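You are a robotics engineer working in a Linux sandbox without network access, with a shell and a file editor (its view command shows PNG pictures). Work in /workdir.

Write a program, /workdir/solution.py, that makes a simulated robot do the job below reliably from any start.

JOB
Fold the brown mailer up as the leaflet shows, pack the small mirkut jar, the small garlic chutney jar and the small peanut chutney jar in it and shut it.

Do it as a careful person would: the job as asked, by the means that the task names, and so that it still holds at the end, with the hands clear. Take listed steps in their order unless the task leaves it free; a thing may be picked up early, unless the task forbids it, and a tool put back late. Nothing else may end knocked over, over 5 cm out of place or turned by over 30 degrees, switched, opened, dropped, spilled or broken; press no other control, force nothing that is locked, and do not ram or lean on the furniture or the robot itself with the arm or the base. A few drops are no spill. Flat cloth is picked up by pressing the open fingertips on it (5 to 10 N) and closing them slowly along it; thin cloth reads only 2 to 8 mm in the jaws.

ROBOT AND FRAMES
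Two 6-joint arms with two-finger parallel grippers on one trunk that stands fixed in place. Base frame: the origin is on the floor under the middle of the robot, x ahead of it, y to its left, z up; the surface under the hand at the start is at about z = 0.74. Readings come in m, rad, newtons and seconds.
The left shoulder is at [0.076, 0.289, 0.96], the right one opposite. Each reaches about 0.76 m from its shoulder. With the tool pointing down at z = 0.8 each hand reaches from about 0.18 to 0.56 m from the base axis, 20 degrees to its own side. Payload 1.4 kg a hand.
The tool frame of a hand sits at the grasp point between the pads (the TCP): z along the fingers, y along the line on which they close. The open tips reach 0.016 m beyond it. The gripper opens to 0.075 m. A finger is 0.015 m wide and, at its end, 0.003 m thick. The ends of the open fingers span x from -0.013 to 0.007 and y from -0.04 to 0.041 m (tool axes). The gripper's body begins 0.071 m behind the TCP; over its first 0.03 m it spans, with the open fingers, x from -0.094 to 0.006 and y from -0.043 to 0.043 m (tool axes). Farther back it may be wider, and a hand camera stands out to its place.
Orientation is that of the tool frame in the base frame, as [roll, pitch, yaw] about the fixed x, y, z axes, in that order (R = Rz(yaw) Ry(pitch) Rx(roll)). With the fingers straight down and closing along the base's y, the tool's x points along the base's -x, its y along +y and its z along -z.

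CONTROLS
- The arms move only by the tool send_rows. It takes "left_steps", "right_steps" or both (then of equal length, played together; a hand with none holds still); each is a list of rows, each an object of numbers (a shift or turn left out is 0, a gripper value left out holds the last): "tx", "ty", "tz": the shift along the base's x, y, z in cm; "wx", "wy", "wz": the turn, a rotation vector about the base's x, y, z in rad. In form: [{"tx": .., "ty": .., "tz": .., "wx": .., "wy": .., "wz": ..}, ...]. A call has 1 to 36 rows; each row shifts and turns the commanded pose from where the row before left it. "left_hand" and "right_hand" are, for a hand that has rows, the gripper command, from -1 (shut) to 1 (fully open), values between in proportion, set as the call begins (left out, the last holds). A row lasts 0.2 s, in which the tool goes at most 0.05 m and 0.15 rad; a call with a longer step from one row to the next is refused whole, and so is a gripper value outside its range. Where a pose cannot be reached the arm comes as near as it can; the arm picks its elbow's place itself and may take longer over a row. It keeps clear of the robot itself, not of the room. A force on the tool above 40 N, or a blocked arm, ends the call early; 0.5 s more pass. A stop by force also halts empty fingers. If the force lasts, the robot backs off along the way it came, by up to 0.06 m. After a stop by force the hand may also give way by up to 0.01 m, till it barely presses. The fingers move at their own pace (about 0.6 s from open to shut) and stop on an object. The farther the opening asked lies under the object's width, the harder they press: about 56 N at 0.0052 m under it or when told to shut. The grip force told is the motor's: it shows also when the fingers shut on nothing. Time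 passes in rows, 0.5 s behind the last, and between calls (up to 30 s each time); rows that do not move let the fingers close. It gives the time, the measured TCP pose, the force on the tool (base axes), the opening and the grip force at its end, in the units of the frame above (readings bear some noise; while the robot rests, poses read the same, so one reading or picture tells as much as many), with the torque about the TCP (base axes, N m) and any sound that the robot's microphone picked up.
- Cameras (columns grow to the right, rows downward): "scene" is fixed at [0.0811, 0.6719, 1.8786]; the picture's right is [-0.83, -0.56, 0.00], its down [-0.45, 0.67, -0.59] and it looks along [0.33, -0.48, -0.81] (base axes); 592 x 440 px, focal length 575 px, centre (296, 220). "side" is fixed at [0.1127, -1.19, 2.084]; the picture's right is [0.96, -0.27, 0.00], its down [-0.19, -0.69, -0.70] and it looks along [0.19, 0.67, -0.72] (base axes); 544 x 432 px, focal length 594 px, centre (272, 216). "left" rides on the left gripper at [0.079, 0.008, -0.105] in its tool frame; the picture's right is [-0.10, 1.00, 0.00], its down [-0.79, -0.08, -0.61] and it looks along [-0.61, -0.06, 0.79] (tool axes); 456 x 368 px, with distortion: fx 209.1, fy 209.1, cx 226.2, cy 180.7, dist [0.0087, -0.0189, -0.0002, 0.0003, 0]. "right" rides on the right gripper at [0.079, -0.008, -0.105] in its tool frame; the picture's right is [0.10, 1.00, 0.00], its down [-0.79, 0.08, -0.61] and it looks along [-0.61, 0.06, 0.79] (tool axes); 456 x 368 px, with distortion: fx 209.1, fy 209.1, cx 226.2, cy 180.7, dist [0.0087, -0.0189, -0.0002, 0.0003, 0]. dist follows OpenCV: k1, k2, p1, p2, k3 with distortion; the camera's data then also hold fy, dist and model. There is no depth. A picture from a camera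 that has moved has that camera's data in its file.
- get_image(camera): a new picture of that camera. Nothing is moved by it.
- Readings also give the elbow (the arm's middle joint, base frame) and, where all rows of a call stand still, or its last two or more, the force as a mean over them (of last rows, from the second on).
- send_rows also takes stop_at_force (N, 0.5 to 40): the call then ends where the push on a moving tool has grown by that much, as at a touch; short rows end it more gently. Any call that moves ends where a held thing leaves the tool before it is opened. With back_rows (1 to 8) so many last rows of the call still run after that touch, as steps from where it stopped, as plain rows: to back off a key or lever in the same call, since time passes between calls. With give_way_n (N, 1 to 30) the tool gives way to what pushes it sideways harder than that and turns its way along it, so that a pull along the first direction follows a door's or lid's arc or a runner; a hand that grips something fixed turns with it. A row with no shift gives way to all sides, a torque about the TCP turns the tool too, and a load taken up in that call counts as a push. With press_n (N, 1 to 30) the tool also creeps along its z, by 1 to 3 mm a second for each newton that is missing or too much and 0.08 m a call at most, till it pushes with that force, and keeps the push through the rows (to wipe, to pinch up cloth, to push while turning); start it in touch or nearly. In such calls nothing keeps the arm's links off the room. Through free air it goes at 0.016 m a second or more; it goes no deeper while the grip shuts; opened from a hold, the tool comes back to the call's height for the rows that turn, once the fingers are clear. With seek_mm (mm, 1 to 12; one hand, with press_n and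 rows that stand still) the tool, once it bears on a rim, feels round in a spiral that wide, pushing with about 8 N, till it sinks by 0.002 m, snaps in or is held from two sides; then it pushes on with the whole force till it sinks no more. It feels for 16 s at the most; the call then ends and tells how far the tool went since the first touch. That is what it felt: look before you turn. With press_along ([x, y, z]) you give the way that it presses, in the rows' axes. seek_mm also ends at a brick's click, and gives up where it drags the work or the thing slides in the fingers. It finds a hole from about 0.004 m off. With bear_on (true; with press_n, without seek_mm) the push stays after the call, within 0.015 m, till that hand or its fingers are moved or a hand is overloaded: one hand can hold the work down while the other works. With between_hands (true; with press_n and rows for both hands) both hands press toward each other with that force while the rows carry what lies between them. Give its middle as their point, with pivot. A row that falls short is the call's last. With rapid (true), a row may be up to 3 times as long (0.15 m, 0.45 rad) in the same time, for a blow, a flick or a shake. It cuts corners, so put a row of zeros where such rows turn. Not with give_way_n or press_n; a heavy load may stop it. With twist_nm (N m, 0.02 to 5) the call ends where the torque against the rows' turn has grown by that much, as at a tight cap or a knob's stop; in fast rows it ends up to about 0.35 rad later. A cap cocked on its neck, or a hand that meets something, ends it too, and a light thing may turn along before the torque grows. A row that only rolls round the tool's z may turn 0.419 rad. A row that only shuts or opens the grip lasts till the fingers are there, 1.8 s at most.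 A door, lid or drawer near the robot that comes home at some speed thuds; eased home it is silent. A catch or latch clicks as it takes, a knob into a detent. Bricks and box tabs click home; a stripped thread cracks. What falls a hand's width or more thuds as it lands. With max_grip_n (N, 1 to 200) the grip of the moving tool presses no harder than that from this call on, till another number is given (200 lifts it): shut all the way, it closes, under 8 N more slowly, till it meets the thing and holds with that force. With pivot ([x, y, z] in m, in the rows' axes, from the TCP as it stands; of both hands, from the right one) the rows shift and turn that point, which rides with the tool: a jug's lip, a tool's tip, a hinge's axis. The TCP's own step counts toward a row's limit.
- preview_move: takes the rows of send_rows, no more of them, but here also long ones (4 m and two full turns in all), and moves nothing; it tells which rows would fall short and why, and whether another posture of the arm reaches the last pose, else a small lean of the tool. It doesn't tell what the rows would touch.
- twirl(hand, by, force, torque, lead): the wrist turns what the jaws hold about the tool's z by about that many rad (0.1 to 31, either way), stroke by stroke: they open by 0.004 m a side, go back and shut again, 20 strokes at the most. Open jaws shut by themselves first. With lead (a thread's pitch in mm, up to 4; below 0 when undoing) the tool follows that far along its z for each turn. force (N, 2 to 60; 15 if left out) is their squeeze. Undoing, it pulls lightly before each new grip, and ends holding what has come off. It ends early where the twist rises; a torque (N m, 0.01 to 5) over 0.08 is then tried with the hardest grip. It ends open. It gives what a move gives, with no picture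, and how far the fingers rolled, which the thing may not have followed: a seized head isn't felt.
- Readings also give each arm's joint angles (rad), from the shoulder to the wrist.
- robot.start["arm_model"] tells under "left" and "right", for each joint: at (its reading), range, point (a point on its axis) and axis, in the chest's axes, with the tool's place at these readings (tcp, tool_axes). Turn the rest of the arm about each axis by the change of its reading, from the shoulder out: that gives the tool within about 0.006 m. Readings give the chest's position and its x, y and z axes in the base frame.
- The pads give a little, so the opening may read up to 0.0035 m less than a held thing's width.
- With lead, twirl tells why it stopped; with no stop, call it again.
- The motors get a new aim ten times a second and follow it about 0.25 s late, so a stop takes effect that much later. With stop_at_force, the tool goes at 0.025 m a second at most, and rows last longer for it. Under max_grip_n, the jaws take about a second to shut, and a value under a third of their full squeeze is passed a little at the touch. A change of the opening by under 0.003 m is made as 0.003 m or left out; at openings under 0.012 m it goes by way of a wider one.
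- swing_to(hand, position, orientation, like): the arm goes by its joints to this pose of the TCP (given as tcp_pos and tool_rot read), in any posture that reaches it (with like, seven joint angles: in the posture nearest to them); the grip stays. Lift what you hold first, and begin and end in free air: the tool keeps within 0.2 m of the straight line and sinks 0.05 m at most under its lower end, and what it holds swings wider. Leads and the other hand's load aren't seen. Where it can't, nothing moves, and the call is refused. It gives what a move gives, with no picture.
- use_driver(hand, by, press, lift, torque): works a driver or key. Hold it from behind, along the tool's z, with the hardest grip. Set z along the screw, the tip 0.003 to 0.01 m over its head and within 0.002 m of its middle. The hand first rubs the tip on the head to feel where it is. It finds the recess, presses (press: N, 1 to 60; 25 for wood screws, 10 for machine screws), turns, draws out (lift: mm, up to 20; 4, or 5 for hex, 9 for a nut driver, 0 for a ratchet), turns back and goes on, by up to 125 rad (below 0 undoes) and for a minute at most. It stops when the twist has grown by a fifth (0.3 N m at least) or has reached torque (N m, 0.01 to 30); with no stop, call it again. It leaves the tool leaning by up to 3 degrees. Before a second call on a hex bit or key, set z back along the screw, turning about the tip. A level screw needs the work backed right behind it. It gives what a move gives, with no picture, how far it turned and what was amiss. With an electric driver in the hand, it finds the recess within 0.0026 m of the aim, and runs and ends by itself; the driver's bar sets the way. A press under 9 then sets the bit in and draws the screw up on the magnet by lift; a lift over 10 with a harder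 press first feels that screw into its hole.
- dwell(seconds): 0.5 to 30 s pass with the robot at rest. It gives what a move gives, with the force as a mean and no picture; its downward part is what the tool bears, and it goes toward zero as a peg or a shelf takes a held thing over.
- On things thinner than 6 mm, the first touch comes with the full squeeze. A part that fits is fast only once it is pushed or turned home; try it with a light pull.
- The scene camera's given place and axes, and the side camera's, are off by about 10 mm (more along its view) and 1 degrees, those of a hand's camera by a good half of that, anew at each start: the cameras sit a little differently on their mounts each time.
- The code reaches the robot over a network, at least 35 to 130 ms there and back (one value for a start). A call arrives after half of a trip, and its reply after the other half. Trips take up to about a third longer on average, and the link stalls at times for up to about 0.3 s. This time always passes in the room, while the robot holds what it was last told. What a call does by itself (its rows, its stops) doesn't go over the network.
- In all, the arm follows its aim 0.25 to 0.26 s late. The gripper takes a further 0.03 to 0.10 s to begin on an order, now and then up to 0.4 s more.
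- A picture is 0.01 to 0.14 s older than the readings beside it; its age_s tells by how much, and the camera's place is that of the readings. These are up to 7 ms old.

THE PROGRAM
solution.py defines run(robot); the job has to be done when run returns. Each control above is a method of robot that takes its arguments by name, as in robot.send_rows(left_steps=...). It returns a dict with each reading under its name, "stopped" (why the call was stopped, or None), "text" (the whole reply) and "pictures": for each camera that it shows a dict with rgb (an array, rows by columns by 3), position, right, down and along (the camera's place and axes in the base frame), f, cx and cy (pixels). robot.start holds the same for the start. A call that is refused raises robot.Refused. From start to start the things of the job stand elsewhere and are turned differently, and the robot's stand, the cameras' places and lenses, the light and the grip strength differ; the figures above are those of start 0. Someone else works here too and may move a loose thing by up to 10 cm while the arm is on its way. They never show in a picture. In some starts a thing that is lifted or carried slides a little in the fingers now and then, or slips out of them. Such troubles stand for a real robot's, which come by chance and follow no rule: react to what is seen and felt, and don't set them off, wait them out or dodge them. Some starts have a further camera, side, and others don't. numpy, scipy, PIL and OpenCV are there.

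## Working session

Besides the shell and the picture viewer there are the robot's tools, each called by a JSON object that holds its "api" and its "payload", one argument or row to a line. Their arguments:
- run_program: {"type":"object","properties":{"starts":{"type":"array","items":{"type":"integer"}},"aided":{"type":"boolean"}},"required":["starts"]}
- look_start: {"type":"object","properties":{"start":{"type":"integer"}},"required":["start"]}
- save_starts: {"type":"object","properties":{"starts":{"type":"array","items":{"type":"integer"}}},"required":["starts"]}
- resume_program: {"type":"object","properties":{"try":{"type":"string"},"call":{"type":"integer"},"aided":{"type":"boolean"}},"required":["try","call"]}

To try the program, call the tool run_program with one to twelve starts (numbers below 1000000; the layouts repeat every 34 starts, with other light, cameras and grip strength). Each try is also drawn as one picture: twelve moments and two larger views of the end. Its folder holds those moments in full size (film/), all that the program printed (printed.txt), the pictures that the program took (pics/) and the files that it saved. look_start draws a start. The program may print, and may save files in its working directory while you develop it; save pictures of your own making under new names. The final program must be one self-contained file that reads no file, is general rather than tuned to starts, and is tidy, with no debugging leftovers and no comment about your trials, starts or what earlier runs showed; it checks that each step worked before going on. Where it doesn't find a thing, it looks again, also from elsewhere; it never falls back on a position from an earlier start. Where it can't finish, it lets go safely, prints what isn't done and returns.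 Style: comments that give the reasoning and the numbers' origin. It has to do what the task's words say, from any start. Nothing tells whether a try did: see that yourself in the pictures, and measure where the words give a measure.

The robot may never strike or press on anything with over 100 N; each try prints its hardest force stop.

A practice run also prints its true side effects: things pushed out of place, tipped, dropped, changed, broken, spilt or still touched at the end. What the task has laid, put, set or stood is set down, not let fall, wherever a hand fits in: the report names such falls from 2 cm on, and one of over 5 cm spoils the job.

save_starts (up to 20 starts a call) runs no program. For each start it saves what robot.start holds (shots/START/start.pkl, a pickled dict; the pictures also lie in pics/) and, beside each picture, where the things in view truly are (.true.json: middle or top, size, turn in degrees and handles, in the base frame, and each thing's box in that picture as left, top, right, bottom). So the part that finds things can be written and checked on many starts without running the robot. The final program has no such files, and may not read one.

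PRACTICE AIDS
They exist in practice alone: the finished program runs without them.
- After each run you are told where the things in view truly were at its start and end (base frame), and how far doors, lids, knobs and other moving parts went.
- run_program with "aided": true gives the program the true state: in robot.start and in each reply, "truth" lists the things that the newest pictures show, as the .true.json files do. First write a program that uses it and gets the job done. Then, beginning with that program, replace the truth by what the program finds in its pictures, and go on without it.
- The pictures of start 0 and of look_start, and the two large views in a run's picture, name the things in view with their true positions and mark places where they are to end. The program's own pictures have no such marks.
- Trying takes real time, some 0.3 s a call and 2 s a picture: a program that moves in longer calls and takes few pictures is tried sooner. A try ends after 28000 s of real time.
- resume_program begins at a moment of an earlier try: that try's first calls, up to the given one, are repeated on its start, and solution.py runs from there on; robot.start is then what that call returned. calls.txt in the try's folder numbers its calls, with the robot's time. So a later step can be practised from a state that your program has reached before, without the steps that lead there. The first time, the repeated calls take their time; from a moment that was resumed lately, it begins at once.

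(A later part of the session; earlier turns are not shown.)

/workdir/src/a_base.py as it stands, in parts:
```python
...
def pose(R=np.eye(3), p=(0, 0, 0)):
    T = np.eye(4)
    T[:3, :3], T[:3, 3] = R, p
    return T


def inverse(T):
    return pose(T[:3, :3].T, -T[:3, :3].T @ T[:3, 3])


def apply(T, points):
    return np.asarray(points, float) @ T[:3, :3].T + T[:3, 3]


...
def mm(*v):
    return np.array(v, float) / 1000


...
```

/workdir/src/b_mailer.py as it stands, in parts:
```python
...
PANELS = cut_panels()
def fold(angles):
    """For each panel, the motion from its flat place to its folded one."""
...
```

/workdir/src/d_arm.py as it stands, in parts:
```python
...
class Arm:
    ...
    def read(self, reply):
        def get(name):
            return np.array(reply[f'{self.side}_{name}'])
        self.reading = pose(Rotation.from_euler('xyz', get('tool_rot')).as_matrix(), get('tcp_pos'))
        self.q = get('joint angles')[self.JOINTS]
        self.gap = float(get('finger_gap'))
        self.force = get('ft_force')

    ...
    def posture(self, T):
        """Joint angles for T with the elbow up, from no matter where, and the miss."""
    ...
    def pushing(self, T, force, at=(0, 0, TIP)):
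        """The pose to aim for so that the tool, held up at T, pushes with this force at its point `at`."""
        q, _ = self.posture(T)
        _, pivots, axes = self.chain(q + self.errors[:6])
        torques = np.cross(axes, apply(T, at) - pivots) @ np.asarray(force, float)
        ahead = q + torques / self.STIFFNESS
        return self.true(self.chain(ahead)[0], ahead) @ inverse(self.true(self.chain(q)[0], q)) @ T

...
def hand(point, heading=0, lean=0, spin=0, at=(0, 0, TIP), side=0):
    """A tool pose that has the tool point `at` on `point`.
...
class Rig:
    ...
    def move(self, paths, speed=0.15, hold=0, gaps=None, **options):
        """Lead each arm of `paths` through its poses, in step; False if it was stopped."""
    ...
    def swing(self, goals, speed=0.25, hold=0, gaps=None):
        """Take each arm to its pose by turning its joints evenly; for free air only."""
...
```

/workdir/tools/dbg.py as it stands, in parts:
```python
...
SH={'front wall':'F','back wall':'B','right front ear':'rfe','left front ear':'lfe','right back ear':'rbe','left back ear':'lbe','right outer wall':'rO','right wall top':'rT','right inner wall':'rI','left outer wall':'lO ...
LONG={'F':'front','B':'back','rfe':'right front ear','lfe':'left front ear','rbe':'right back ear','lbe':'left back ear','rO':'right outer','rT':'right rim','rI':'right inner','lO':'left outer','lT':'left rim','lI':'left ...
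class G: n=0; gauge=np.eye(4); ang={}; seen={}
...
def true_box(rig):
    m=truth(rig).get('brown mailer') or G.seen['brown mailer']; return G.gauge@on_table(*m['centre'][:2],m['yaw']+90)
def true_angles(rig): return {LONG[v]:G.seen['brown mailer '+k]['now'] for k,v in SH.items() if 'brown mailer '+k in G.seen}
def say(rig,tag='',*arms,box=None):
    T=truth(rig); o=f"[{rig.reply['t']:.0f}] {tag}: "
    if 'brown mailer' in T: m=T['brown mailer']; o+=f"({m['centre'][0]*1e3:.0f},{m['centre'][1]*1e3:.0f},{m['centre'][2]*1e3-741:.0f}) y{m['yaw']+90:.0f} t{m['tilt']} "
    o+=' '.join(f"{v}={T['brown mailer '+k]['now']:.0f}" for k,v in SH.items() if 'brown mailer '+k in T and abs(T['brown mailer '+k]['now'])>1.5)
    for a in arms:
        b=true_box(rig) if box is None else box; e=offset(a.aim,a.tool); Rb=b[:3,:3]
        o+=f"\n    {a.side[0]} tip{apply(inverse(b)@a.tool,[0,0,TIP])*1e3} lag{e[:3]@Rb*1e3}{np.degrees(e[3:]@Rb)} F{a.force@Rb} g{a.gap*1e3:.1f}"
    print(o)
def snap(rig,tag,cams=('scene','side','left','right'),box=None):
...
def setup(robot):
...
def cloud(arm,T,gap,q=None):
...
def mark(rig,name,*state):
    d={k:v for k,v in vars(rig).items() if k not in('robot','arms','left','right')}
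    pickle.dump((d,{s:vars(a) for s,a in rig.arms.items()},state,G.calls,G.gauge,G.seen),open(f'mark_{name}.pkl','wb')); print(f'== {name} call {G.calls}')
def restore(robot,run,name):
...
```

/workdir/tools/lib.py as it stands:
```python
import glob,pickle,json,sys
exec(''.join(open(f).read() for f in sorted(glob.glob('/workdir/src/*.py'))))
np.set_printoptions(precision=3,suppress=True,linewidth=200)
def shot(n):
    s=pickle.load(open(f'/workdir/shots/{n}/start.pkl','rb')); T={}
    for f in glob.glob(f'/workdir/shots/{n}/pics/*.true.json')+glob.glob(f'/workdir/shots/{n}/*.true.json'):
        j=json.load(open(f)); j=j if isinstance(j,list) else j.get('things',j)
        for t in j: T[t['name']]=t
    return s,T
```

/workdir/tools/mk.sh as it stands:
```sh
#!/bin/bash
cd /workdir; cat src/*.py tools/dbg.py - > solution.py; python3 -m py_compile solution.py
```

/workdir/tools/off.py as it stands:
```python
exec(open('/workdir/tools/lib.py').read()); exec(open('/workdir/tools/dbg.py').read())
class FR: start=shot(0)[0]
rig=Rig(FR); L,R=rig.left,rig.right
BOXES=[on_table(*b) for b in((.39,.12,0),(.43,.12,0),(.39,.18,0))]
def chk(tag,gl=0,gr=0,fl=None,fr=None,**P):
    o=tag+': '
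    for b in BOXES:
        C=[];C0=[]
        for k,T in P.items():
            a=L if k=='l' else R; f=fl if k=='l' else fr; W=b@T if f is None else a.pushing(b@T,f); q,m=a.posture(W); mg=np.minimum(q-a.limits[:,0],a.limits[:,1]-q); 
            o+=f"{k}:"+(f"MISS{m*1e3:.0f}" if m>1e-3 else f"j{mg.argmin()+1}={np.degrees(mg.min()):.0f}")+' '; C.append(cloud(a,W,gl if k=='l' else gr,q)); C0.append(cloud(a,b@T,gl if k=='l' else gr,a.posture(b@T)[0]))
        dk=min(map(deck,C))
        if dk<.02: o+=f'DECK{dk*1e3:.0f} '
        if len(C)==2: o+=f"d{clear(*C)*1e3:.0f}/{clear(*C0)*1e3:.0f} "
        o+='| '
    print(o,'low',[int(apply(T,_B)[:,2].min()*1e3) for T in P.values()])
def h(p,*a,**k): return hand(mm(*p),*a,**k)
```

```bash
cd /workdir && tools/mk.sh <<'E'
def run(robot):
    rig,box=setup(robot); L,R=rig.left,rig.right
    V=lambda *f: box[:3,:3]@np.array(f,float)
    H=lambda p,*a,**k: box@hand(mm(*p),*a,**k)
    up=lambda T,z: pose(p=z*Z/1e3)@T
    cs=lambda a:(np.cos(np.radians(a)),np.sin(np.radians(a)))
    pad=mm(0,27,16)
    hold=H((105,5,3),0,10,0,side=-30)
    W=lambda x,z,lean=5: H((x,-45,z),0,lean,90,at=pad,side=22)
    rig.swing({L:up(hold,50),R:W(-135,50)},gaps={L:0,R:.054})
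    rig.move({L:up(hold,8),R:W(-133,10)},speed=.1)
    rig.move({L:hold,R:W(-133,2)},speed=.03)
    def arc(a,n,t,lean=5,r=180):
        c,s=cs(a)
        return R.pushing(W(56.5-r*c,r*s+2,lean),V(n*c+t*s,1,-n*s+t*c),pad)
    rig.move({L:L.pushing(hold,V(-7,-5,-28)),R:arc(0,0,-5)},speed=.06,hold=1); say(rig,'down',L)
    def d():
        A=true_angles(rig); b,f=np.radians([A['back'],A['front']]); e=113*np.sin(b)+67*np.sin(b+f)
        low=apply(inverse(box)@R.tool,[mm(-5.9,27,16),mm(7.3,27,16)])[:,2].min()*1e3
        return f"{e:5.1f}/{e-low:4.1f} B{A['back']:.1f} F{A['front']:.1f}"
    rig.move({R:[arc(0,14,-6),arc(0,14,-1),arc(5,14,1),arc(14,14,2.5),arc(25,14,3)]},speed=.06,hold=10); print(d())
    rig.move({R:[W(-135,80),W(-138,12,18)]},speed=.12); print(d())
    rig.move({R:[W(-138,2,18),arc(0,0,-4,18),arc(0,8,-4,18),arc(0,8,-1,18)]},speed=.05); print(d())
    for a,n,t,lean,r in ((10,8,2,20,180),(20,7,3,25,178),(30,5,3,30,175),(40,2,2,35,165),(50,0,1,35,150),(55,0,1,35,145)):
        rig.move({R:arc(a,n,t,lean,r)},speed=.08); print(a,d())
    def G_(b,a,at=mm(0,0,16),side=22):
        return H((56.5-113*cs(b)[0]-32*cs(a)[0],-45,113*cs(b)[1]+32*cs(a)[1]),0,90-a,90,side=side,at=at)
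    rig.move({R:G_(55,55,mm(0,12,16))},gaps={R:.024},speed=.05)
    rig.move({R:G_(55,55)},gaps={R:0},max_grip_n=25,speed=.02,hold=4); say(rig,'grip',R,box=box); snap(rig,'grip',('scene','side','right'))
    for b,a in ((45,75),(35,90),(30,100)):
        rig.move({R:G_(b,a)},speed=.08); say(rig,f'{b} {a}',R,box=box)
    hold2=H((25,15,3),0,5,0,side=-25)
    rig.move({L:[hold,up(hold,60)]},speed=.15); say(rig,'let',R,box=box)
    rig.move({R:[G_(15,100),G_(0,100)],L:[up(hold,70),up(hold2,60)]},speed=.1); say(rig,'flat',R,box=box); snap(rig,'flat',('scene','side'))
    rig.move({L:up(hold2,10)},speed=.1)
    rig.move({L:[hold2,L.pushing(hold2,V(-2,-4,-18))]},speed=.04,hold=1); say(rig,'pressed',R,L,box=box)
    at=mm(0,15,16); F=lambda x,z,lean: H((x,-50,z),0,lean,90,at=at,side=28)
    rig.move({R:F(-54,45,0)},speed=.05,gaps={R:.03})
    for x,z,lean in ((-25,36,5),(-14,24,10)):
        rig.move({R:R.pushing(F(x,z,lean),V(3*z/50,0,-3*(x+56)/50),at)},speed=.08); say(rig,f'{x}',R,box=box)
    rig.move({R:[]},hold=15); say(rig,'held'); snap(rig,'held',('scene','side'))
    rig.move({R:[F(-45,60,5),F(-55,100,5)]},speed=.1,hold=2); say(rig,'free'); snap(rig,'free',('scene','side'))
    mark(rig,'front',box)
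E
```

```text
(no output)
```

{"api": "run_program", "payload": {
  "starts": [0],
  "aided": true
}}

```text
start 0: the program ran to its end; ended at 52 s after 36 calls; force stops 0; side effects: gift box is still touched; picture: runs/030_start0/film.png
truly, at the start (base frame, m): brown mailer middle [0.384, 0.118, 0.741], turned -84.0 degrees; small mirkut jar middle [0.551, -0.104, 0.766], turned -152.0 degrees; brown mailer inside top [0.388, 0.118, 0.743], turned -84.0 degrees; small garlic chutney jar middle [0.563, -0.185, 0.766], turned -152.0 degrees; small peanut chutney jar middle [0.575, -0.266, 0.766], turned -152.0 degrees; brown mailer front wall middle [0.295, 0.108, 0.741], turned to 0.0 degrees (shut 90.0, open 0.0); brown mailer right front ear middle [0.309, -0.011, 0.741], turned to -0.0 degrees (shut 90.0, open 0.0); brown mailer right outer wall middle [0.398, -0.014, 0.741], turned to -0.0 degrees (shut 90.0, open 0.0); brown mailer left front ear middle [0.283, 0.228, 0.741], turned to -0.0 degrees (shut 90.0, open 0.0); brown mailer right wall top middle [0.402, -0.05, 0.741], turned to 0.0 degrees (shut 90.0, open 0.0); brown mailer back wall middle [0.474, 0.127, 0.741], turned to -0.0 degrees (shut 90.0, open 0.0); brown mailer left outer wall middle [0.37, 0.249, 0.741], turned to -0.0 degrees (shut 90.0, open 0.0); brown mailer right back ear middle [0.485, 0.008, 0.741], turned to 0.0 degrees (shut 90.0, open 0.0); rice tin middle [0.365, -0.585, 0.762], turned -90.0 degrees; brown mailer right inner wall middle [0.406, -0.086, 0.741], turned to 0.0 degrees (shut 90.0, open 0.0); brown mailer left wall top middle [0.366, 0.286, 0.741], turned to 0.0 degrees (shut 90.0, open 0.0)
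truly, at the end (base frame, m): brown mailer middle [0.388, 0.117, 0.741], turned -84.0 degrees; small mirkut jar middle [0.551, -0.104, 0.766], turned -152.0 degrees; brown mailer inside top [0.392, 0.117, 0.743], turned -84.0 degrees; small garlic chutney jar middle [0.563, -0.185, 0.766], turned -152.0 degrees; small peanut chutney jar middle [0.575, -0.266, 0.766], turned -152.0 degrees; brown mailer back wall middle [0.476, 0.126, 0.753], turned to 20.8 degrees (shut 90.0, open 0.0); brown mailer front wall middle [0.324, 0.11, 0.774], turned to 76.1 degrees (shut 90.0, open 0.0); brown mailer right front ear middle [0.337, -0.01, 0.773], turned to -0.6 degrees (shut 90.0, open 0.0); brown mailer left outer wall middle [0.374, 0.248, 0.742], turned to 0.3 degrees (shut 90.0, open 0.0); brown mailer left back ear middle [0.461, 0.245, 0.753], turned to 0.1 degrees (shut 90.0, open 0.0); brown mailer left front ear middle [0.311, 0.229, 0.773], turned to -0.6 degrees (shut 90.0, open 0.0); brown mailer right outer wall middle [0.402, -0.014, 0.742], turned to 0.0 degrees (shut 90.0, open 0.0); brown mailer left wall top middle [0.37, 0.285, 0.742], turned to -0.0 degrees (shut 90.0, open 0.0); brown mailer lid middle [0.558, 0.135, 0.785], turned to 0.3 degrees (shut 90.0, open 0.0); brown mailer right back ear middle [0.487, 0.007, 0.753], turned to 0.1 degrees (shut 90.0, open 0.0); brown mailer right wall top middle [0.406, -0.051, 0.742], turned to -0.0 degrees (shut 90.0, open 0.0)
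truly, parts that move: brown mailer front wall turns from 90 (shut) to 0 (open) degrees: 0 at the start, -0.9 to 134.6 on the way, 76.1 at the end; brown mailer right front ear turns from 90 (shut) to 0 (open) degrees: -0 at the start, -0.6 to -0 on the way, -0.6 at the end; brown mailer right outer wall turns from 90 (shut) to 0 (open) degrees: -0 at the start, -0 to 2.3 on the way, 0 at the end; brown mailer left front ear turns from 90 (shut) to 0 (open) degrees: -0 at the start, -0.6 to -0 on the way, -0.6 at the end; brown mailer right wall top turns from 90 (shut) to 0 (open) degrees: 0 at the start, 0 to 0 on the way, -0 at the end; brown mailer back wall turns from 90 (shut) to 0 (open) degrees: -0 at the start, -0 to 51.7 on the way, 20.8 at the end; brown mailer left outer wall turns from 90 (shut) to 0 (open) degrees: -0 at the start, -0 to 2.4 on the way, 0.3 at the end; brown mailer right back ear turns from 90 (shut) to 0 (open) degrees: 0 at the start, 0 to 0.1 on the way, 0.1 at the end
[10] down: (384,118,1) y6 t0 
    l tip[96.7  7.8 -2.7] lag[-107.7   42.1  -86.9][14.7 18.5 -4.5] F[ 3.2  4.8 30.1] g0.0
 74.5/-0.1 B20.2 F11.8
  6.8/-5.2 B2.5 F-0.9
  4.3/ 2.1 B1.7 F-0.9
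10  33.3/ 1.7 B10.2 F1.2
20  78.5/10.8 B23.6 F6.2
30 103.6/10.8 B32.9 F6.2
40 115.3/12.0 B37.6 F6.2
50 136.4/18.0 B47.1 F6.1
55 144.8/23.1 B51.7 F5.2
[31] grip: (404,119,44) y7 t50 F=6 B=49 rO=2 lO=2
    r tip[-31.3 -45.7 114.9] lag[4.3 0.7 3.7][ 0.4 -1.1 -0.6] F[0.7 1.2 0.4] g2.4
[32] 45 75: (406,119,45) y7 t52 F=19 B=52 rO=2 lO=2
    r tip[-21.8 -44.5 119.3] lag[-9.2 -0.5 -8.2][-0.1  3.2 -0.6] F[-2.9 -3.5  0.3] g2.4
[34] 35 90: (398,118,38) y7 t41 F=45 B=41 rO=2 lO=2
    r tip[-28.1 -44.7 106.6] lag[-7.3 -0.2 -9.8][-0.3  2.6 -0.8] F[-1.5 -1.3  1.1] g2.4
[35] 30 100: (394,118,32) y7 t34 F=63 B=34 rO=2 lO=2
    r tip[-31.2 -44.1  95.3] lag[-4.1 -0.8 -7.3][-0.3  2.  -0.5] F[-5.8 -3.9  0.8] g2.4
[37] let: (394,118,32) y7 t34 F=64 B=34
    r tip[-31.3 -44.1  95.5] lag[-4.  -0.8 -7.5][-0.3  2.  -0.5] F[-2.8 -2.6  2. ] g2.4
[39] flat: (388,117,5) y6 t4 F=94 B=21
    r tip[-48.  -43.8  39.8] lag[-2.7 -1.2 -8.3][-0.3  1.  -0.2] F[ 1.1 -0.4  3.2] g2.4
[43] pressed: (388,117,0) y6 t0 F=98 B=21
    r tip[-47.7 -44.3  32.5] lag[-3.  -0.7 -1. ][-0.2  0.9 -0.2] F[-0.3 -1.5  0.5] g2.4
    l tip[24.4 16.6  3.5] lag[-34.1  18.2 -44.2][ 7.1  5.1 -2. ] F[ 1.5  4.8 18.2] g0.0
[45] -25: (388,117,0) y6 t0 F=103 B=21
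    r tip[-26.8 -52.6  37.4] lag[28.6 -0.8 -1.2][ 0.  -6.3 -1.3] F[-2.4  2.9  2.9] g30.9
[46] -14: (388,117,0) y6 t0 F=134 B=21
    r tip[-13.9 -52.5  28.2] lag[18.2 -3.9 -7.6][-1.3 -4.6 -0.7] F[0.3 2.8 6.2] g30.9
[50] held: (388,117,0) y6 t0 F=135 B=21
[52] free: (388,117,0) y6 t0 F=76 B=21
== front call 36
```

```bash
cd /workdir && cp solution.py cache/exp030.py && python3 tools/sheet.py 030 scene,side all 4 400; tail -3 runs/030_start0/calls.txt
```

```text
34 52.1 s send_rows
35 52.2 s get_image
36 52.3 s get_image
```

View /workdir/v/s.png

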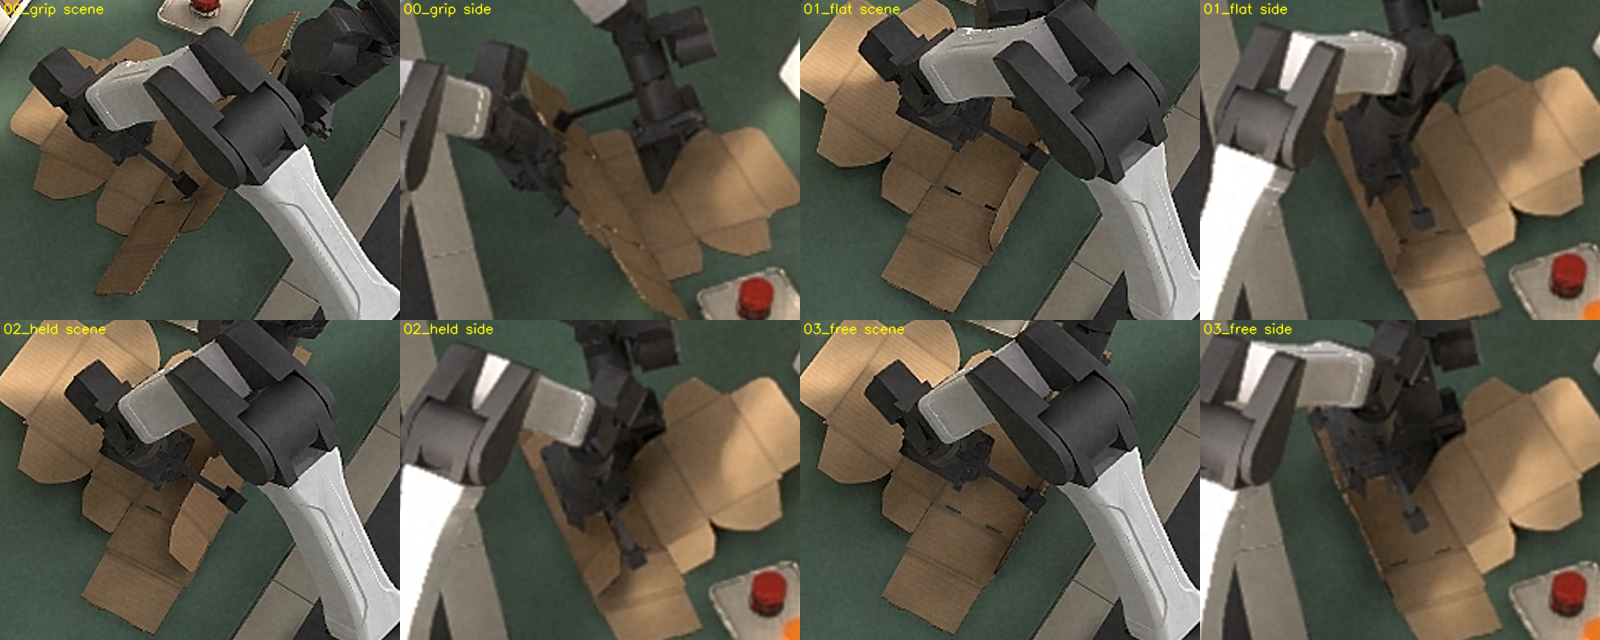

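```bash
cd /workdir && cat > /tmp/t.py <<'E'
exec(open('tools/off.py').read())
hold=h((0,-190,3),0,0,0,side=12); f=(0,2,-16)
cs=lambda a:(np.cos(np.radians(a)),np.sin(np.radians(a)))
for b,hd,lean,Yt in ((5,-55,55,165),(5,-70,55,165),(5,-70,55,112),(45,-75,55,112),(90,-90,55,112),(120,-90,45,112),(147,-90,35,112)):
    chk(f'{b} {hd}',0,0,None,f,l=h((56.5+130*cs(b)[0],Yt,130*cs(b)[1]),hd,lean,90),r=hold)
E
python3 /tmp/t.py
```

```text
5 -55: l:j5=37 r:j4=56 dinf/inf | l:j5=38 r:j4=49 dinf/inf | l:j5=35 r:j4=52 dinf/inf |  low [23, 75]
5 -70: l:j5=33 r:j4=56 dinf/inf | l:MISS17 r:j4=49 dinf/inf | l:MISS14 r:j4=52 dinf/inf |  low [23, 75]
5 -70: l:j5=34 r:j4=56 dinf/inf | l:j3=20 r:j4=49 dinf/inf | l:j5=33 r:j4=52 dinf/inf |  low [23, 75]
45 -75: l:j5=33 r:j4=56 dinf/inf | l:j4=28 r:j4=49 dinf/inf | l:j4=21 r:j4=52 dinf/inf |  low [104, 75]
90 -90: l:j4=17 r:j4=56 dinf/inf | l:j4=9 r:j4=49 dinf/inf | l:j4=3 r:j4=52 dinf/inf |  low [142, 75]
120 -90: l:j4=32 r:j4=56 dinf/inf | l:j4=28 r:j4=49 dinf/inf | l:j4=22 r:j4=52 dinf/inf |  low [140, 75]
147 -90: l:j4=47 r:j4=56 dinf/inf | l:j4=43 r:j4=49 dinf/inf | l:j4=39 r:j4=52 dinf/inf |  low [114, 75]
```

```bash
cd /workdir && cat >> tools/dbg.py <<'E'
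up=lambda T,z: pose(p=z*Z/1e3)@T
cs=lambda a:(np.cos(np.radians(a)),np.sin(np.radians(a)))
E
tools/mk.sh <<'E'
def run(robot):
    rig,box=restore(robot,'030','front'); L,R=rig.left,rig.right
    box=true_box(rig)
    V=lambda *f: box[:3,:3]@np.array(f,float)
    H=lambda p,*a,**k: box@hand(mm(*p),*a,**k)
    hold=H((0,-190,3),0,0,0,side=12)
    B=lambda b,hd,lean,Yt=110,r=120: H((56.5+r*cs(b)[0],Yt,r*cs(b)[1]),hd,lean,90)
    rig.move({L:H((25,15,3),0,5,0,side=-25)},speed=.12)
    rig.move({L:H((25,40,110),0,5,0,side=-25),R:up(hold,100)},gaps={R:0})
    rig.swing({L:up(B(5,-55,55,175),70),R:up(hold,12)})
    rig.move({R:[hold,R.pushing(hold,V(0,2,-16))]},speed=.04)
    rig.move({L:[B(5,-55,55,175),B(5,-55,55)]},speed=.1); say(rig,'under',L,R,box=box); snap(rig,'under',('scene','side'))
    for b,hd,lean in ((25,-60,55),(45,-65,55),(70,-70,55),(95,-75,55),(120,-80,45),(135,-85,40),(146,-85,35)):
        rig.move({L:B(b,hd,lean)},speed=.1); say(rig,f'b{b}')
    rig.move({L:[]},hold=25); say(rig,'held',L,R,box=box); snap(rig,'held',('scene','side'))
    rig.move({L:[B(125,-80,45),B(100,-75,55),B(80,-70,55),B(80,-70,55,190)]},speed=.12,hold=2); say(rig,'free'); snap(rig,'free',('scene','side'))
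    rig.move({R:[hold,up(hold,80)]},speed=.12,hold=2); say(rig,'off'); snap(rig,'off',('scene','side'))
    mark(rig,'back',box)
E
```

```text
(no output)
```

{"api": "resume_program", "payload": {
  "try": "030_start0",
  "call": 36,
  "aided": true
}}

```text
start 0: the program ran to its end; ended at 83 s after 23 calls; force stops 0; side effects: none; picture: runs/031_start0/film.png
truly, at the start (base frame, m): brown mailer middle [0.384, 0.118, 0.741], turned -84.0 degrees; small mirkut jar middle [0.551, -0.104, 0.766], turned -152.0 degrees; brown mailer inside top [0.388, 0.118, 0.743], turned -84.0 degrees; small garlic chutney jar middle [0.563, -0.185, 0.766], turned -152.0 degrees; small peanut chutney jar middle [0.575, -0.266, 0.766], turned -152.0 degrees; brown mailer front wall middle [0.295, 0.108, 0.741], turned to 0.0 degrees (shut 90.0, open 0.0); brown mailer right front ear middle [0.309, -0.011, 0.741], turned to -0.0 degrees (shut 90.0, open 0.0); brown mailer right outer wall middle [0.398, -0.014, 0.741], turned to -0.0 degrees (shut 90.0, open 0.0); brown mailer left front ear middle [0.283, 0.228, 0.741], turned to -0.0 degrees (shut 90.0, open 0.0); brown mailer right wall top middle [0.402, -0.05, 0.741], turned to 0.0 degrees (shut 90.0, open 0.0); brown mailer back wall middle [0.474, 0.127, 0.741], turned to -0.0 degrees (shut 90.0, open 0.0); brown mailer left outer wall middle [0.37, 0.249, 0.741], turned to -0.0 degrees (shut 90.0, open 0.0); brown mailer right back ear middle [0.485, 0.008, 0.741], turned to 0.0 degrees (shut 90.0, open 0.0); rice tin middle [0.365, -0.585, 0.762], turned -90.0 degrees; brown mailer right inner wall middle [0.406, -0.086, 0.741], turned to 0.0 degrees (shut 90.0, open 0.0); brown mailer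 left wall top middle [0.366, 0.286, 0.741], turned to 0.0 degrees (shut 90.0, open 0.0)
truly, at the end (base frame, m): brown mailer middle [0.394, 0.114, 0.761], turned -83.0 degrees; small mirkut jar middle [0.551, -0.104, 0.766], turned -152.0 degrees; brown mailer inside top [0.398, 0.115, 0.761], turned -83.0 degrees; small garlic chutney jar middle [0.563, -0.185, 0.766], turned -152.0 degrees; small peanut chutney jar middle [0.575, -0.266, 0.766], turned -152.0 degrees; brown mailer right inner wall middle [0.42, -0.089, 0.761], turned to 0.2 degrees (shut 90.0, open 0.0); brown mailer right wall top middle [0.415, -0.053, 0.761], turned to -0.2 degrees (shut 90.0, open 0.0); brown mailer right front ear middle [0.359, -0.011, 0.812], turned to -0.6 degrees (shut 90.0, open 0.0); brown mailer right outer wall middle [0.411, -0.017, 0.761], turned to 0.0 degrees (shut 90.0, open 0.0); brown mailer left inner wall middle [0.369, 0.318, 0.761], turned to 0.0 degrees (shut 90.0, open 0.0); brown mailer left wall top middle [0.373, 0.282, 0.761], turned to 0.0 degrees (shut 90.0, open 0.0); brown mailer left outer wall middle [0.378, 0.245, 0.761], turned to 0.0 degrees (shut 90.0, open 0.0); brown mailer right back ear middle [0.494, 0.006, 0.742], turned to 0.1 degrees (shut 90.0, open 0.0); brown mailer left back ear middle [0.464, 0.244, 0.742], turned to -0.0 degrees (shut 90.0, open 0.0); brown mailer left front ear middle [0.329, 0.227, 0.812], turned to -0.6 degrees (shut 90.0, open 0.0); brown mailer left lid wing middle [0.554, 0.247, 0.742], turned to 1.0 degrees (shut 90.0, open 0.0)
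truly, parts that move: brown mailer front wall turns from 90 (shut) to 0 (open) degrees: 0 at the start, -0.9 to 134.6 on the way, 75.9 at the end; brown mailer right front ear turns from 90 (shut) to 0 (open) degrees: -0 at the start, -0.6 to -0 on the way, -0.6 at the end; brown mailer right outer wall turns from 90 (shut) to 0 (open) degrees: -0 at the start, -0.1 to 2.3 on the way, 0 at the end; brown mailer left front ear turns from 90 (shut) to 0 (open) degrees: -0 at the start, -0.6 to -0 on the way, -0.6 at the end; brown mailer right wall top turns from 90 (shut) to 0 (open) degrees: 0 at the start, -0.4 to 3.8 on the way, -0.2 at the end; brown mailer back wall turns from 90 (shut) to 0 (open) degrees: -0 at the start, -0 to 51.7 on the way, 19.2 at the end; brown mailer left outer wall turns from 90 (shut) to 0 (open) degrees: -0 at the start, -0 to 2.4 on the way, 0 at the end; brown mailer right back ear turns from 90 (shut) to 0 (open) degrees: 0 at the start, 0 to 0.1 on the way, 0.1 at the end
[63] under: (390,114,1) y7 t0 B=19
    l tip[173.7 114.6   5.6] lag[ 2.3 -4.6  4.8][-0.1 -0.3 -0.1] F[ 5.2  3.3 -3. ] g0.0
    r tip[  -1.1 -189.9    1.5] lag[ -8.1 -10.3 -38.1][-3.2  0.4  0.8] F[ 0.6 -0.3 14.8] g0.0
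[64] b25: (391,113,14) y7 t6 B=21 rO=2 rT=2 lW=2
[65] b45: (391,112,26) y7 t10 B=23 rO=2 rT=4 rI=4 lW=3
[67] b70: (390,114,1) y7 t0 B=19
[68] b95: (390,114,1) y7 t0 
[69] b120: (390,114,1) y7 t0 F=76
[70] b135: (390,114,1) y7 t0 F=76
[71] b146: (390,114,1) y7 t0 F=76
[77] held: (390,114,1) y7 t0 F=76
    l tip[-43.6 112.3  66.2] lag[ 0.5 -2.4  0.9][ 0.4 -0.2  0.1] F[ 1.1  0.7 -0.9] g0.0
    r tip[  -1.1 -189.8    1.5] lag[ -8.1 -10.5 -38.1][-3.3  0.4  0.8] F[-0.1  0.  15.7] g0.0
[80] free: (390,114,1) y7 t0 
[82] off: (394,114,20) y7 t20 
== back call 59
```

```bash
cd /workdir && cat >> tools/off.py <<'E'
def _fill(p):
    o=(p.outline[:,:2]*1e3).astype('f'); lo,hi=o.min(0),o.max(0)
    g=[(x,y) for x in np.arange(lo[0],hi[0],5) for y in np.arange(lo[1],hi[1],5) if cv2.pointPolygonTest(o,(float(x),float(y)),False)>=0]
    g+=[tuple(a+(b-a)*t) for a,b in zip(o,np.roll(o,-1,0)) for t in np.linspace(0,1,max(2,int(np.linalg.norm(b-a)/4)))]
    return np.array([mm(x,y,1.5) for x,y in g])
FILL={n:_fill(p) for n,p in PANELS.items()}; ABBR={v:k for k,v in LONG.items()}; ABBR['bottom']='base'
_chk=chk
def chk(tag,gl=0,gr=0,fl=None,fr=None,A=None,near=10,**P):
    _chk(tag,gl,gr,fl,fr,**P)
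    if A is None: return
    fr_=fold({LONG[k]:v for k,v in A.items()}); b=BOXES[0]; o=''
    for k,T in P.items():
        a=L if k=='l' else R; C=apply(inverse(b),cloud(a,b@T,gl if k=='l' else gr,a.posture(b@T)[0])); nb,nf=len(_B),2*len(_F)
        for part,Q in (('body',C[:nb]),('finger',C[nb:nb+nf]),('arm',C[nb+nf:])):
            t=cKDTree(Q)
            for n,F in FILL.items():
                W=apply(fr_[n],F); d,i=t.query(W,distance_upper_bound=near/1e3); j=d.argmin()
                if d[j]<1: o+=f" {k}.{part}-{ABBR[n]}:{d[j]*1e3:.0f}"+(f"@{apply(inverse(T),Q[i[j]])[2]*1e3-16:.0f}" if part=='finger' else '')
    print('      card',o)
E
cat > /tmp/t.py <<'E'
exec(open('tools/off.py').read())
for b in (60,90,100):
  for hold in (h((-5,-55,3),0,15,90,side=22),h((-10,-55,3),0,12,0,side=15),h((-10,-55,3),60,15,0)):
    chk(f'{b}',0,0,None,(1,3,-16),A=dict(F=78,B=b),l=h((56.5+120*cs(b)[0]+8,110,120*cs(b)[1]),-70,55,90),r=hold)
chk('both',0,0,(-2,-4,-18),(1,3,-16),l=h((25,15,3),0,5,0,side=-25),r=h((-5,-55,3),0,15,90,side=22))
for b in (90,120,147):
    chk(f'{b}',0,0,None,(1,3,-16),A=dict(F=78,B=b),l=h((56.5+120*cs(b)[0]+8,110,120*cs(b)[1]),-80,45,90),r=h((0,-160,3),0,0,0,side=28))
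E
python3 /tmp/t.py
```

```text
60: l:j5=34 r:j2=68 d158/144 | l:j5=34 r:j2=63 d160/146 | l:j5=33 r:j2=58 d161/142 |  low [116, 62]
      card  l.finger-lW:1@-26 r.body-F:3 r.body-rfe:4 r.finger-base:1@0
60: l:j5=34 r:j4=63 d151/151 | l:j5=34 r:j2=57 d151/151 | l:j5=33 r:j2=54 d151/151 |  low [116, 69]
      card  l.finger-lW:1@-26 r.finger-base:1@-0
60: l:j5=34 r:j4=55 d116/120 | l:j5=34 r:j4=48 d116/124 | l:j5=33 r:j4=43 d116/115 |  low [116, 82]
      card  l.finger-lW:1@-26 r.finger-base:1@-0
90: l:j5=34 r:j2=68 d133/116 | l:j5=34 r:j2=63 d133/116 | l:j5=33 r:j2=58 d134/116 |  low [132, 62]
      card  l.finger-lW:1@-12 r.body-F:3 r.body-rfe:4 r.finger-base:1@0
90: l:j5=34 r:j4=63 d127/140 | l:j5=34 r:j2=57 d128/141 | l:j5=33 r:j2=54 d126/136 |  low [132, 69]
      card  l.finger-lW:1@-12 r.body-L:0 r.body-rW:0 r.finger-base:1@-0 r.finger-B:6@-60 r.finger-L:1@-68 r.finger-rbe:9@-64 r.finger-rW:1@-72 r.arm-L:2 r.arm-T:2 r.arm-rW:9
90: l:j5=34 r:j4=55 d84/100 | l:j5=34 r:j4=48 d82/102 | l:j5=33 r:j4=43 d83/97 |  low [132, 82]
      card  l.finger-lW:1@-12 r.body-L:0 r.finger-base:1@-0 r.arm-L:3 r.arm-T:2
100: l:j5=34 r:j2=68 d123/109 | l:j5=34 r:j2=63 d123/109 | l:j5=33 r:j2=58 d123/109 |  low [130, 62]
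      card  l.finger-lW:1@-12 r.body-F:3 r.body-rfe:4 r.finger-base:1@0 r.arm-T:1
100: l:j5=34 r:j4=63 d125/141 | l:j5=34 r:j2=57 d126/141 | l:j5=33 r:j2=54 d122/138 |  low [130, 69]
      card  l.finger-lW:1@-12 r.body-L:1 r.body-T:1 r.body-rW:0 r.finger-base:1@-0 r.finger-B:1@-58 r.finger-L:1@-74 r.finger-rbe:7@-60 r.finger-rW:1@-74 r.arm-L:4 r.arm-T:2 r.arm-rW:10
100: l:j5=34 r:j4=55 d78/94 | l:j5=34 r:j4=48 d77/94 | l:j5=33 r:j4=43 d75/94 |  low [130, 82]
      card  l.finger-lW:1@-12 r.body-L:0 r.body-T:1 r.finger-base:1@-0 r.finger-L:1@-74 r.arm-L:1 r.arm-T:0
both: l:j4=64 r:j2=68 d38/20 | l:j4=57 r:j2=63 d35/20 | l:j4=61 r:j2=58 d38/20 |  low [59, 62]
90: l:j4=36 r:j2=68 dinf/inf | l:j4=31 r:j4=61 dinf/inf | l:j4=25 r:j2=63 dinf/inf |  low [148, 55]
      card  l.finger-lW:1@-0 r.finger-rO:1@0 r.finger-rT:2@-2 r.finger-rI:6@-8
120: l:j5=43 r:j2=68 dinf/inf | l:j4=42 r:j4=61 dinf/inf | l:j4=33 r:j2=63 dinf/inf |  low [132, 55]
      card  l.finger-lW:1@-4 r.finger-rO:1@0 r.finger-rT:2@-2 r.finger-rI:6@-8
147: l:j5=43 r:j2=68 dinf/inf | l:j5=43 r:j4=61 dinf/inf | l:j4=43 r:j2=63 dinf/inf |  low [93, 55]
      card  l.finger-lW:0@-4 r.finger-rO:1@0 r.finger-rT:2@-2 r.finger-rI:6@-8
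```

```bash
cd /workdir && tools/mk.sh <<'E'
def run(robot):
    rig,box=restore(robot,'030','front'); L,R=rig.left,rig.right
    box=true_box(rig)
    V=lambda *f: box[:3,:3]@np.array(f,float)
    H=lambda p,*a,**k: box@hand(mm(*p),*a,**k)
    hold=H((0,-58,3),0,12,90,side=15)
    B=lambda b,hd,lean,Yt=105,r=120: H((56.5+r*cs(b)[0]+7*cs(b)[1],Yt,r*cs(b)[1]),hd,lean,90)
    rig.move({R:[up(hold,90),up(hold,10)]},gaps={R:0},speed=.12)
    rig.move({R:[hold,R.pushing(hold,V(1,2,-16))],L:[L.aim,H((25,15,3),0,5,0,side=-25)]},speed=.04)
    rig.move({L:H((15,60,110),0,5,0,side=-25)})
    rig.swing({L:up(B(5,-55,55,175),70)})
    rig.move({L:[B(5,-55,55,175),B(5,-55,55)]},speed=.1); say(rig,'under',L,R,box=box)
    for b,hd,lean in ((25,-60,55),(45,-65,55),(70,-70,55),(88,-75,55)):
        rig.move({L:B(b,hd,lean)},speed=.1); say(rig,f'b{b}')
    snap(rig,'p1',('scene','side'))
    rig.move({L:[B(65,-70,55),B(40,-65,55)]},speed=.12); say(rig,'back')
    hold2=H((0,-160,3),0,0,0,side=28)
    rig.move({R:[hold,up(hold,90),up(hold2,90),up(hold2,10)]},speed=.15); say(rig,'moved')
    rig.move({R:[hold2,R.pushing(hold2,V(0,4,-16))]},speed=.04)
    for b,hd,lean in ((70,-70,55),(95,-75,55),(120,-80,45),(135,-85,40),(146,-85,35)):
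        rig.move({L:B(b,hd,lean)},speed=.1); say(rig,f'b{b}')
    rig.move({L:[]},hold=25); say(rig,'held',L,R,box=box); snap(rig,'held',('scene','side'))
    rig.move({L:[B(125,-80,45),B(100,-75,55),B(75,-70,55),B(75,-70,55,190)]},speed=.12,hold=2); say(rig,'free'); snap(rig,'free',('scene','side'))
    rig.move({R:[hold2,up(hold2,80)]},speed=.12,hold=2); say(rig,'off'); snap(rig,'off',('scene','side'))
    mark(rig,'back',box)
E
python3 - <<'E'
s=open('/workdir/tools/dbg.py').read()
s=s.replace("""o+=' '.join(f"{v}={T['brown mailer '+k]['now']:.0f}" for k,v in SH.items() if 'brown mailer '+k in T and abs(T['brown mailer '+k]['now'])>1.5)""",
"""o+=' '.join(f"{v}{'=' if 'brown mailer '+k in T else '~'}{G.seen['brown mailer '+k]['now']:.0f}" for k,v in SH.items() if 'brown mailer '+k in G.seen and abs(G.seen['brown mailer '+k]['now'])>1.5)""")
open('/workdir/tools/dbg.py','w').write(s)
E
python3 - <<'E'
import pickle,glob
d=pickle.load(open(sorted(glob.glob('/workdir/runs/031*/snap_*'))[1],'rb'))
print([t['name'] for t in d['last']['truth']]); print(d['last']['truth'][3])
E
```

```text
['brown mailer', 'small mirkut jar', 'brown mailer inside', 'small garlic chutney jar', 'small peanut chutney jar', 'brown mailer right inner wall', 'brown mailer right wall top', 'brown mailer left front ear', 'brown mailer right outer wall', 'brown mailer left outer wall', 'brown mailer right front ear', 'brown mailer left wall top', 'brown mailer right back ear', 'brown mailer left inner wall', 'brown mailer front wall', 'brown mailer left back ear']
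{'name': 'small garlic chutney jar', 'centre': [0.563, -0.185, 0.766], 'size': [0.047, 0.047, 0.044], 'yaw': -152.0, 'tilt': 0, 'foot_top_z': [0.744, 0.788]}
```

{"api": "resume_program", "payload": {
  "try": "030_start0",
  "call": 36,
  "aided": true
}}

```text
start 0: the program ran to its end; ended at 94 s after 28 calls; force stops 0; side effects: none; picture: runs/032_start0/film.png
truly, at the start (base frame, m): brown mailer middle [0.384, 0.118, 0.741], turned -84.0 degrees; small mirkut jar middle [0.551, -0.104, 0.766], turned -152.0 degrees; brown mailer inside top [0.388, 0.118, 0.743], turned -84.0 degrees; small garlic chutney jar middle [0.563, -0.185, 0.766], turned -152.0 degrees; small peanut chutney jar middle [0.575, -0.266, 0.766], turned -152.0 degrees; brown mailer front wall middle [0.295, 0.108, 0.741], turned to 0.0 degrees (shut 90.0, open 0.0); brown mailer right front ear middle [0.309, -0.011, 0.741], turned to -0.0 degrees (shut 90.0, open 0.0); brown mailer right outer wall middle [0.398, -0.014, 0.741], turned to -0.0 degrees (shut 90.0, open 0.0); brown mailer left front ear middle [0.283, 0.228, 0.741], turned to -0.0 degrees (shut 90.0, open 0.0); brown mailer right wall top middle [0.402, -0.05, 0.741], turned to 0.0 degrees (shut 90.0, open 0.0); brown mailer back wall middle [0.474, 0.127, 0.741], turned to -0.0 degrees (shut 90.0, open 0.0); brown mailer left outer wall middle [0.37, 0.249, 0.741], turned to -0.0 degrees (shut 90.0, open 0.0); brown mailer right back ear middle [0.485, 0.008, 0.741], turned to 0.0 degrees (shut 90.0, open 0.0); rice tin middle [0.365, -0.585, 0.762], turned -90.0 degrees; brown mailer right inner wall middle [0.406, -0.086, 0.741], turned to 0.0 degrees (shut 90.0, open 0.0); brown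 mailer left wall top middle [0.366, 0.286, 0.741], turned to 0.0 degrees (shut 90.0, open 0.0)
truly, at the end (base frame, m): brown mailer middle [0.396, 0.117, 0.758], turned -87.0 degrees; small mirkut jar middle [0.551, -0.104, 0.766], turned -152.0 degrees; brown mailer inside top [0.401, 0.117, 0.759], turned -87.0 degrees; small garlic chutney jar middle [0.563, -0.185, 0.766], turned -152.0 degrees; small peanut chutney jar middle [0.575, -0.266, 0.766], turned -152.0 degrees; brown mailer right wall top middle [0.405, -0.052, 0.758], turned to 0.3 degrees (shut 90.0, open 0.0); brown mailer right front ear middle [0.35, -0.006, 0.807], turned to -0.6 degrees (shut 90.0, open 0.0); brown mailer right outer wall middle [0.403, -0.015, 0.758], turned to 0.0 degrees (shut 90.0, open 0.0); brown mailer right inner wall middle [0.407, -0.088, 0.759], turned to -0.0 degrees (shut 90.0, open 0.0); brown mailer left inner wall middle [0.385, 0.321, 0.758], turned to -0.0 degrees (shut 90.0, open 0.0); brown mailer left wall top middle [0.387, 0.285, 0.758], turned to -0.0 degrees (shut 90.0, open 0.0); brown mailer right back ear middle [0.489, 0.001, 0.742], turned to 0.1 degrees (shut 90.0, open 0.0); brown mailer left outer wall middle [0.389, 0.248, 0.758], turned to 0.1 degrees (shut 90.0, open 0.0); brown mailer left back ear middle [0.476, 0.241, 0.742], turned to 0.1 degrees (shut 90.0, open 0.0); brown mailer left front ear middle [0.337, 0.234, 0.807], turned to -0.6 degrees (shut 90.0, open 0.0); brown mailer front wall middle [0.344, 0.114, 0.808], turned to 75.9 degrees (shut 90.0, open 0.0)
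truly, parts that move: brown mailer front wall turns from 90 (shut) to 0 (open) degrees: 0 at the start, 0 to 76.1 on the way, 75.9 at the end; brown mailer right front ear turns from 90 (shut) to 0 (open) degrees: -0 at the start, -0.6 to -0 on the way, -0.6 at the end; brown mailer right outer wall turns from 90 (shut) to 0 (open) degrees: -0 at the start, -0 to 0.7 on the way, 0 at the end; brown mailer left front ear turns from 90 (shut) to 0 (open) degrees: -0 at the start, -0.6 to -0 on the way, -0.6 at the end; brown mailer right wall top turns from 90 (shut) to 0 (open) degrees: 0 at the start, 0 to 0.3 on the way, 0.3 at the end; brown mailer back wall turns from 90 (shut) to 0 (open) degrees: -0 at the start, -0 to 45.9 on the way, 16.6 at the end; brown mailer left outer wall turns from 90 (shut) to 0 (open) degrees: -0 at the start, -0 to 0.3 on the way, 0.1 at the end; brown mailer right back ear turns from 90 (shut) to 0 (open) degrees: 0 at the start, 0 to 0.1 on the way, 0.1 at the end
[62] under: (390,117,0) y5 t0 F=76 B=21
    l tip[175.2 109.7   5.1] lag[ 1.4 -4.6  5.2][ 0.  -0.8 -0.5] F[ 1.2  3.1 -4.6] g0.0
    r tip[ -2.2 -58.2   1.9] lag[-34.2 -24.3 -50. ][-4.4  7.9 -0.3] F[-0.4 -0.7 15.1] g0.0
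[64] b25: (392,116,0) y4 t0 F=76 B=33 lW=8
[65] b45: (394,116,2) y3 t1 F=76 B=46 lW=14
[66] b70: (393,116,0) y3 t0 F=76 B=16 lW=22
[67] b88: (393,116,0) y3 t0 F=76 B=16 lW=22
[69] back: (393,116,0) y3 t0 F=76 B=16 lW=22
[74] moved: (393,116,1) y3 t1 B=16 lW=22
[78] b70: (393,116,1) y3 t0 B=17 lW=22
[79] b95: (393,116,1) y3 t0 lW=22
[80] b120: (393,116,1) y3 t0 F=76
[81] b135: (393,116,1) y3 t0 F=76
[82] b146: (393,116,1) y3 t0 F=76
[88] held: (393,116,1) y3 t0 F=76
    l tip[-39.3 104.8  67.3] lag[ 0.2  0.2 -0.2][ 0.3 -0.3 -0.2] F[ 1.6  0.2 -0.8] g0.0
    r tip[  -0.2 -160.1    1.3] lag[-13.9 -14.3 -42.7][-5.6  0.4  1.5] F[ 0.5 -3.3 15.8] g0.0
[92] free: (393,116,1) y3 t0 lW=22
[94] off: (396,117,17) y3 t17 F=76
== back call 64
```

```bash
cd /workdir && cat > /tmp/t.py <<'E'
exec(open('tools/off.py').read())
hold=h((0,-58,3),0,12,90,side=15)
for b,hd,lean,Yt in ((5,-60,55,170),(5,-65,55,65),(25,-70,65,65),(45,-75,70,65),(70,-85,65,65),(90,-90,55,65),(90,-90,70,65)):
    chk(f'{b} {hd}',0,0,None,(1,2,-20),A=dict(F=78,B=max(21,b)),l=h((56.5+115*cs(b)[0]+7*cs(b)[1],Yt,115*cs(b)[1]),hd,lean,90),r=hold)
E
python3 /tmp/t.py
```

```text
5 -60: l:j5=35 r:j4=60 d186/183 | l:j5=35 r:j4=54 d185/183 | l:j5=34 r:j2=50 d185/183 |  low [22, 71]
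      card  r.finger-base:1@-0
5 -65: l:j5=38 r:j4=60 d102/93 | l:j5=38 r:j4=54 d102/93 | l:j5=35 r:j2=50 d102/93 |  low [22, 71]
      card  l.body-lW:4 l.finger-L:1@-40 l.finger-lW:1@-80 r.finger-base:1@-0
25 -70: l:j5=26 r:j4=60 d115/109 | l:j5=26 r:j4=54 d116/109 | l:j5=24 r:j2=50 d117/109 |  low [44, 71]
      card  l.finger-L:1@-6 l.finger-lW:0@-30 r.finger-base:1@-0
45 -75: l:j5=19 r:j4=60 d124/118 | l:j5=20 r:j4=54 d125/121 | l:j5=18 r:j2=50 d127/116 |  low [68, 71]
      card  l.body-lW:7 l.finger-L:1@-18 l.finger-lW:0@-22 r.finger-base:1@-0
70 -85: l:j5=23 r:j4=60 d104/90 | l:j5=23 r:j4=54 d104/90 | l:j4=11 r:j2=50 d103/90 |  low [103, 71]
      card  l.body-lW:1 l.finger-L:1@-16 l.finger-lW:1@-78 r.finger-base:1@-0
90 -90: l:j4=29 r:j4=60 d78/63 | l:j4=21 r:j4=54 d79/63 | l:j4=15 r:j2=50 d79/63 |  low [127, 71]
      card  l.body-lW:1 l.finger-L:1@-12 l.finger-lW:1@-64 r.finger-base:1@-0 r.arm-T:10
90 -90: l:j5=19 r:j4=60 d78/63 | l:j4=11 r:j4=54 d79/63 | l:MISS16 r:j2=50 d80/63 |  low [102, 71]
      card  l.body-lW:1 l.finger-L:1@-6 l.finger-lW:1@-40 r.finger-base:1@-0 r.arm-T:10
```

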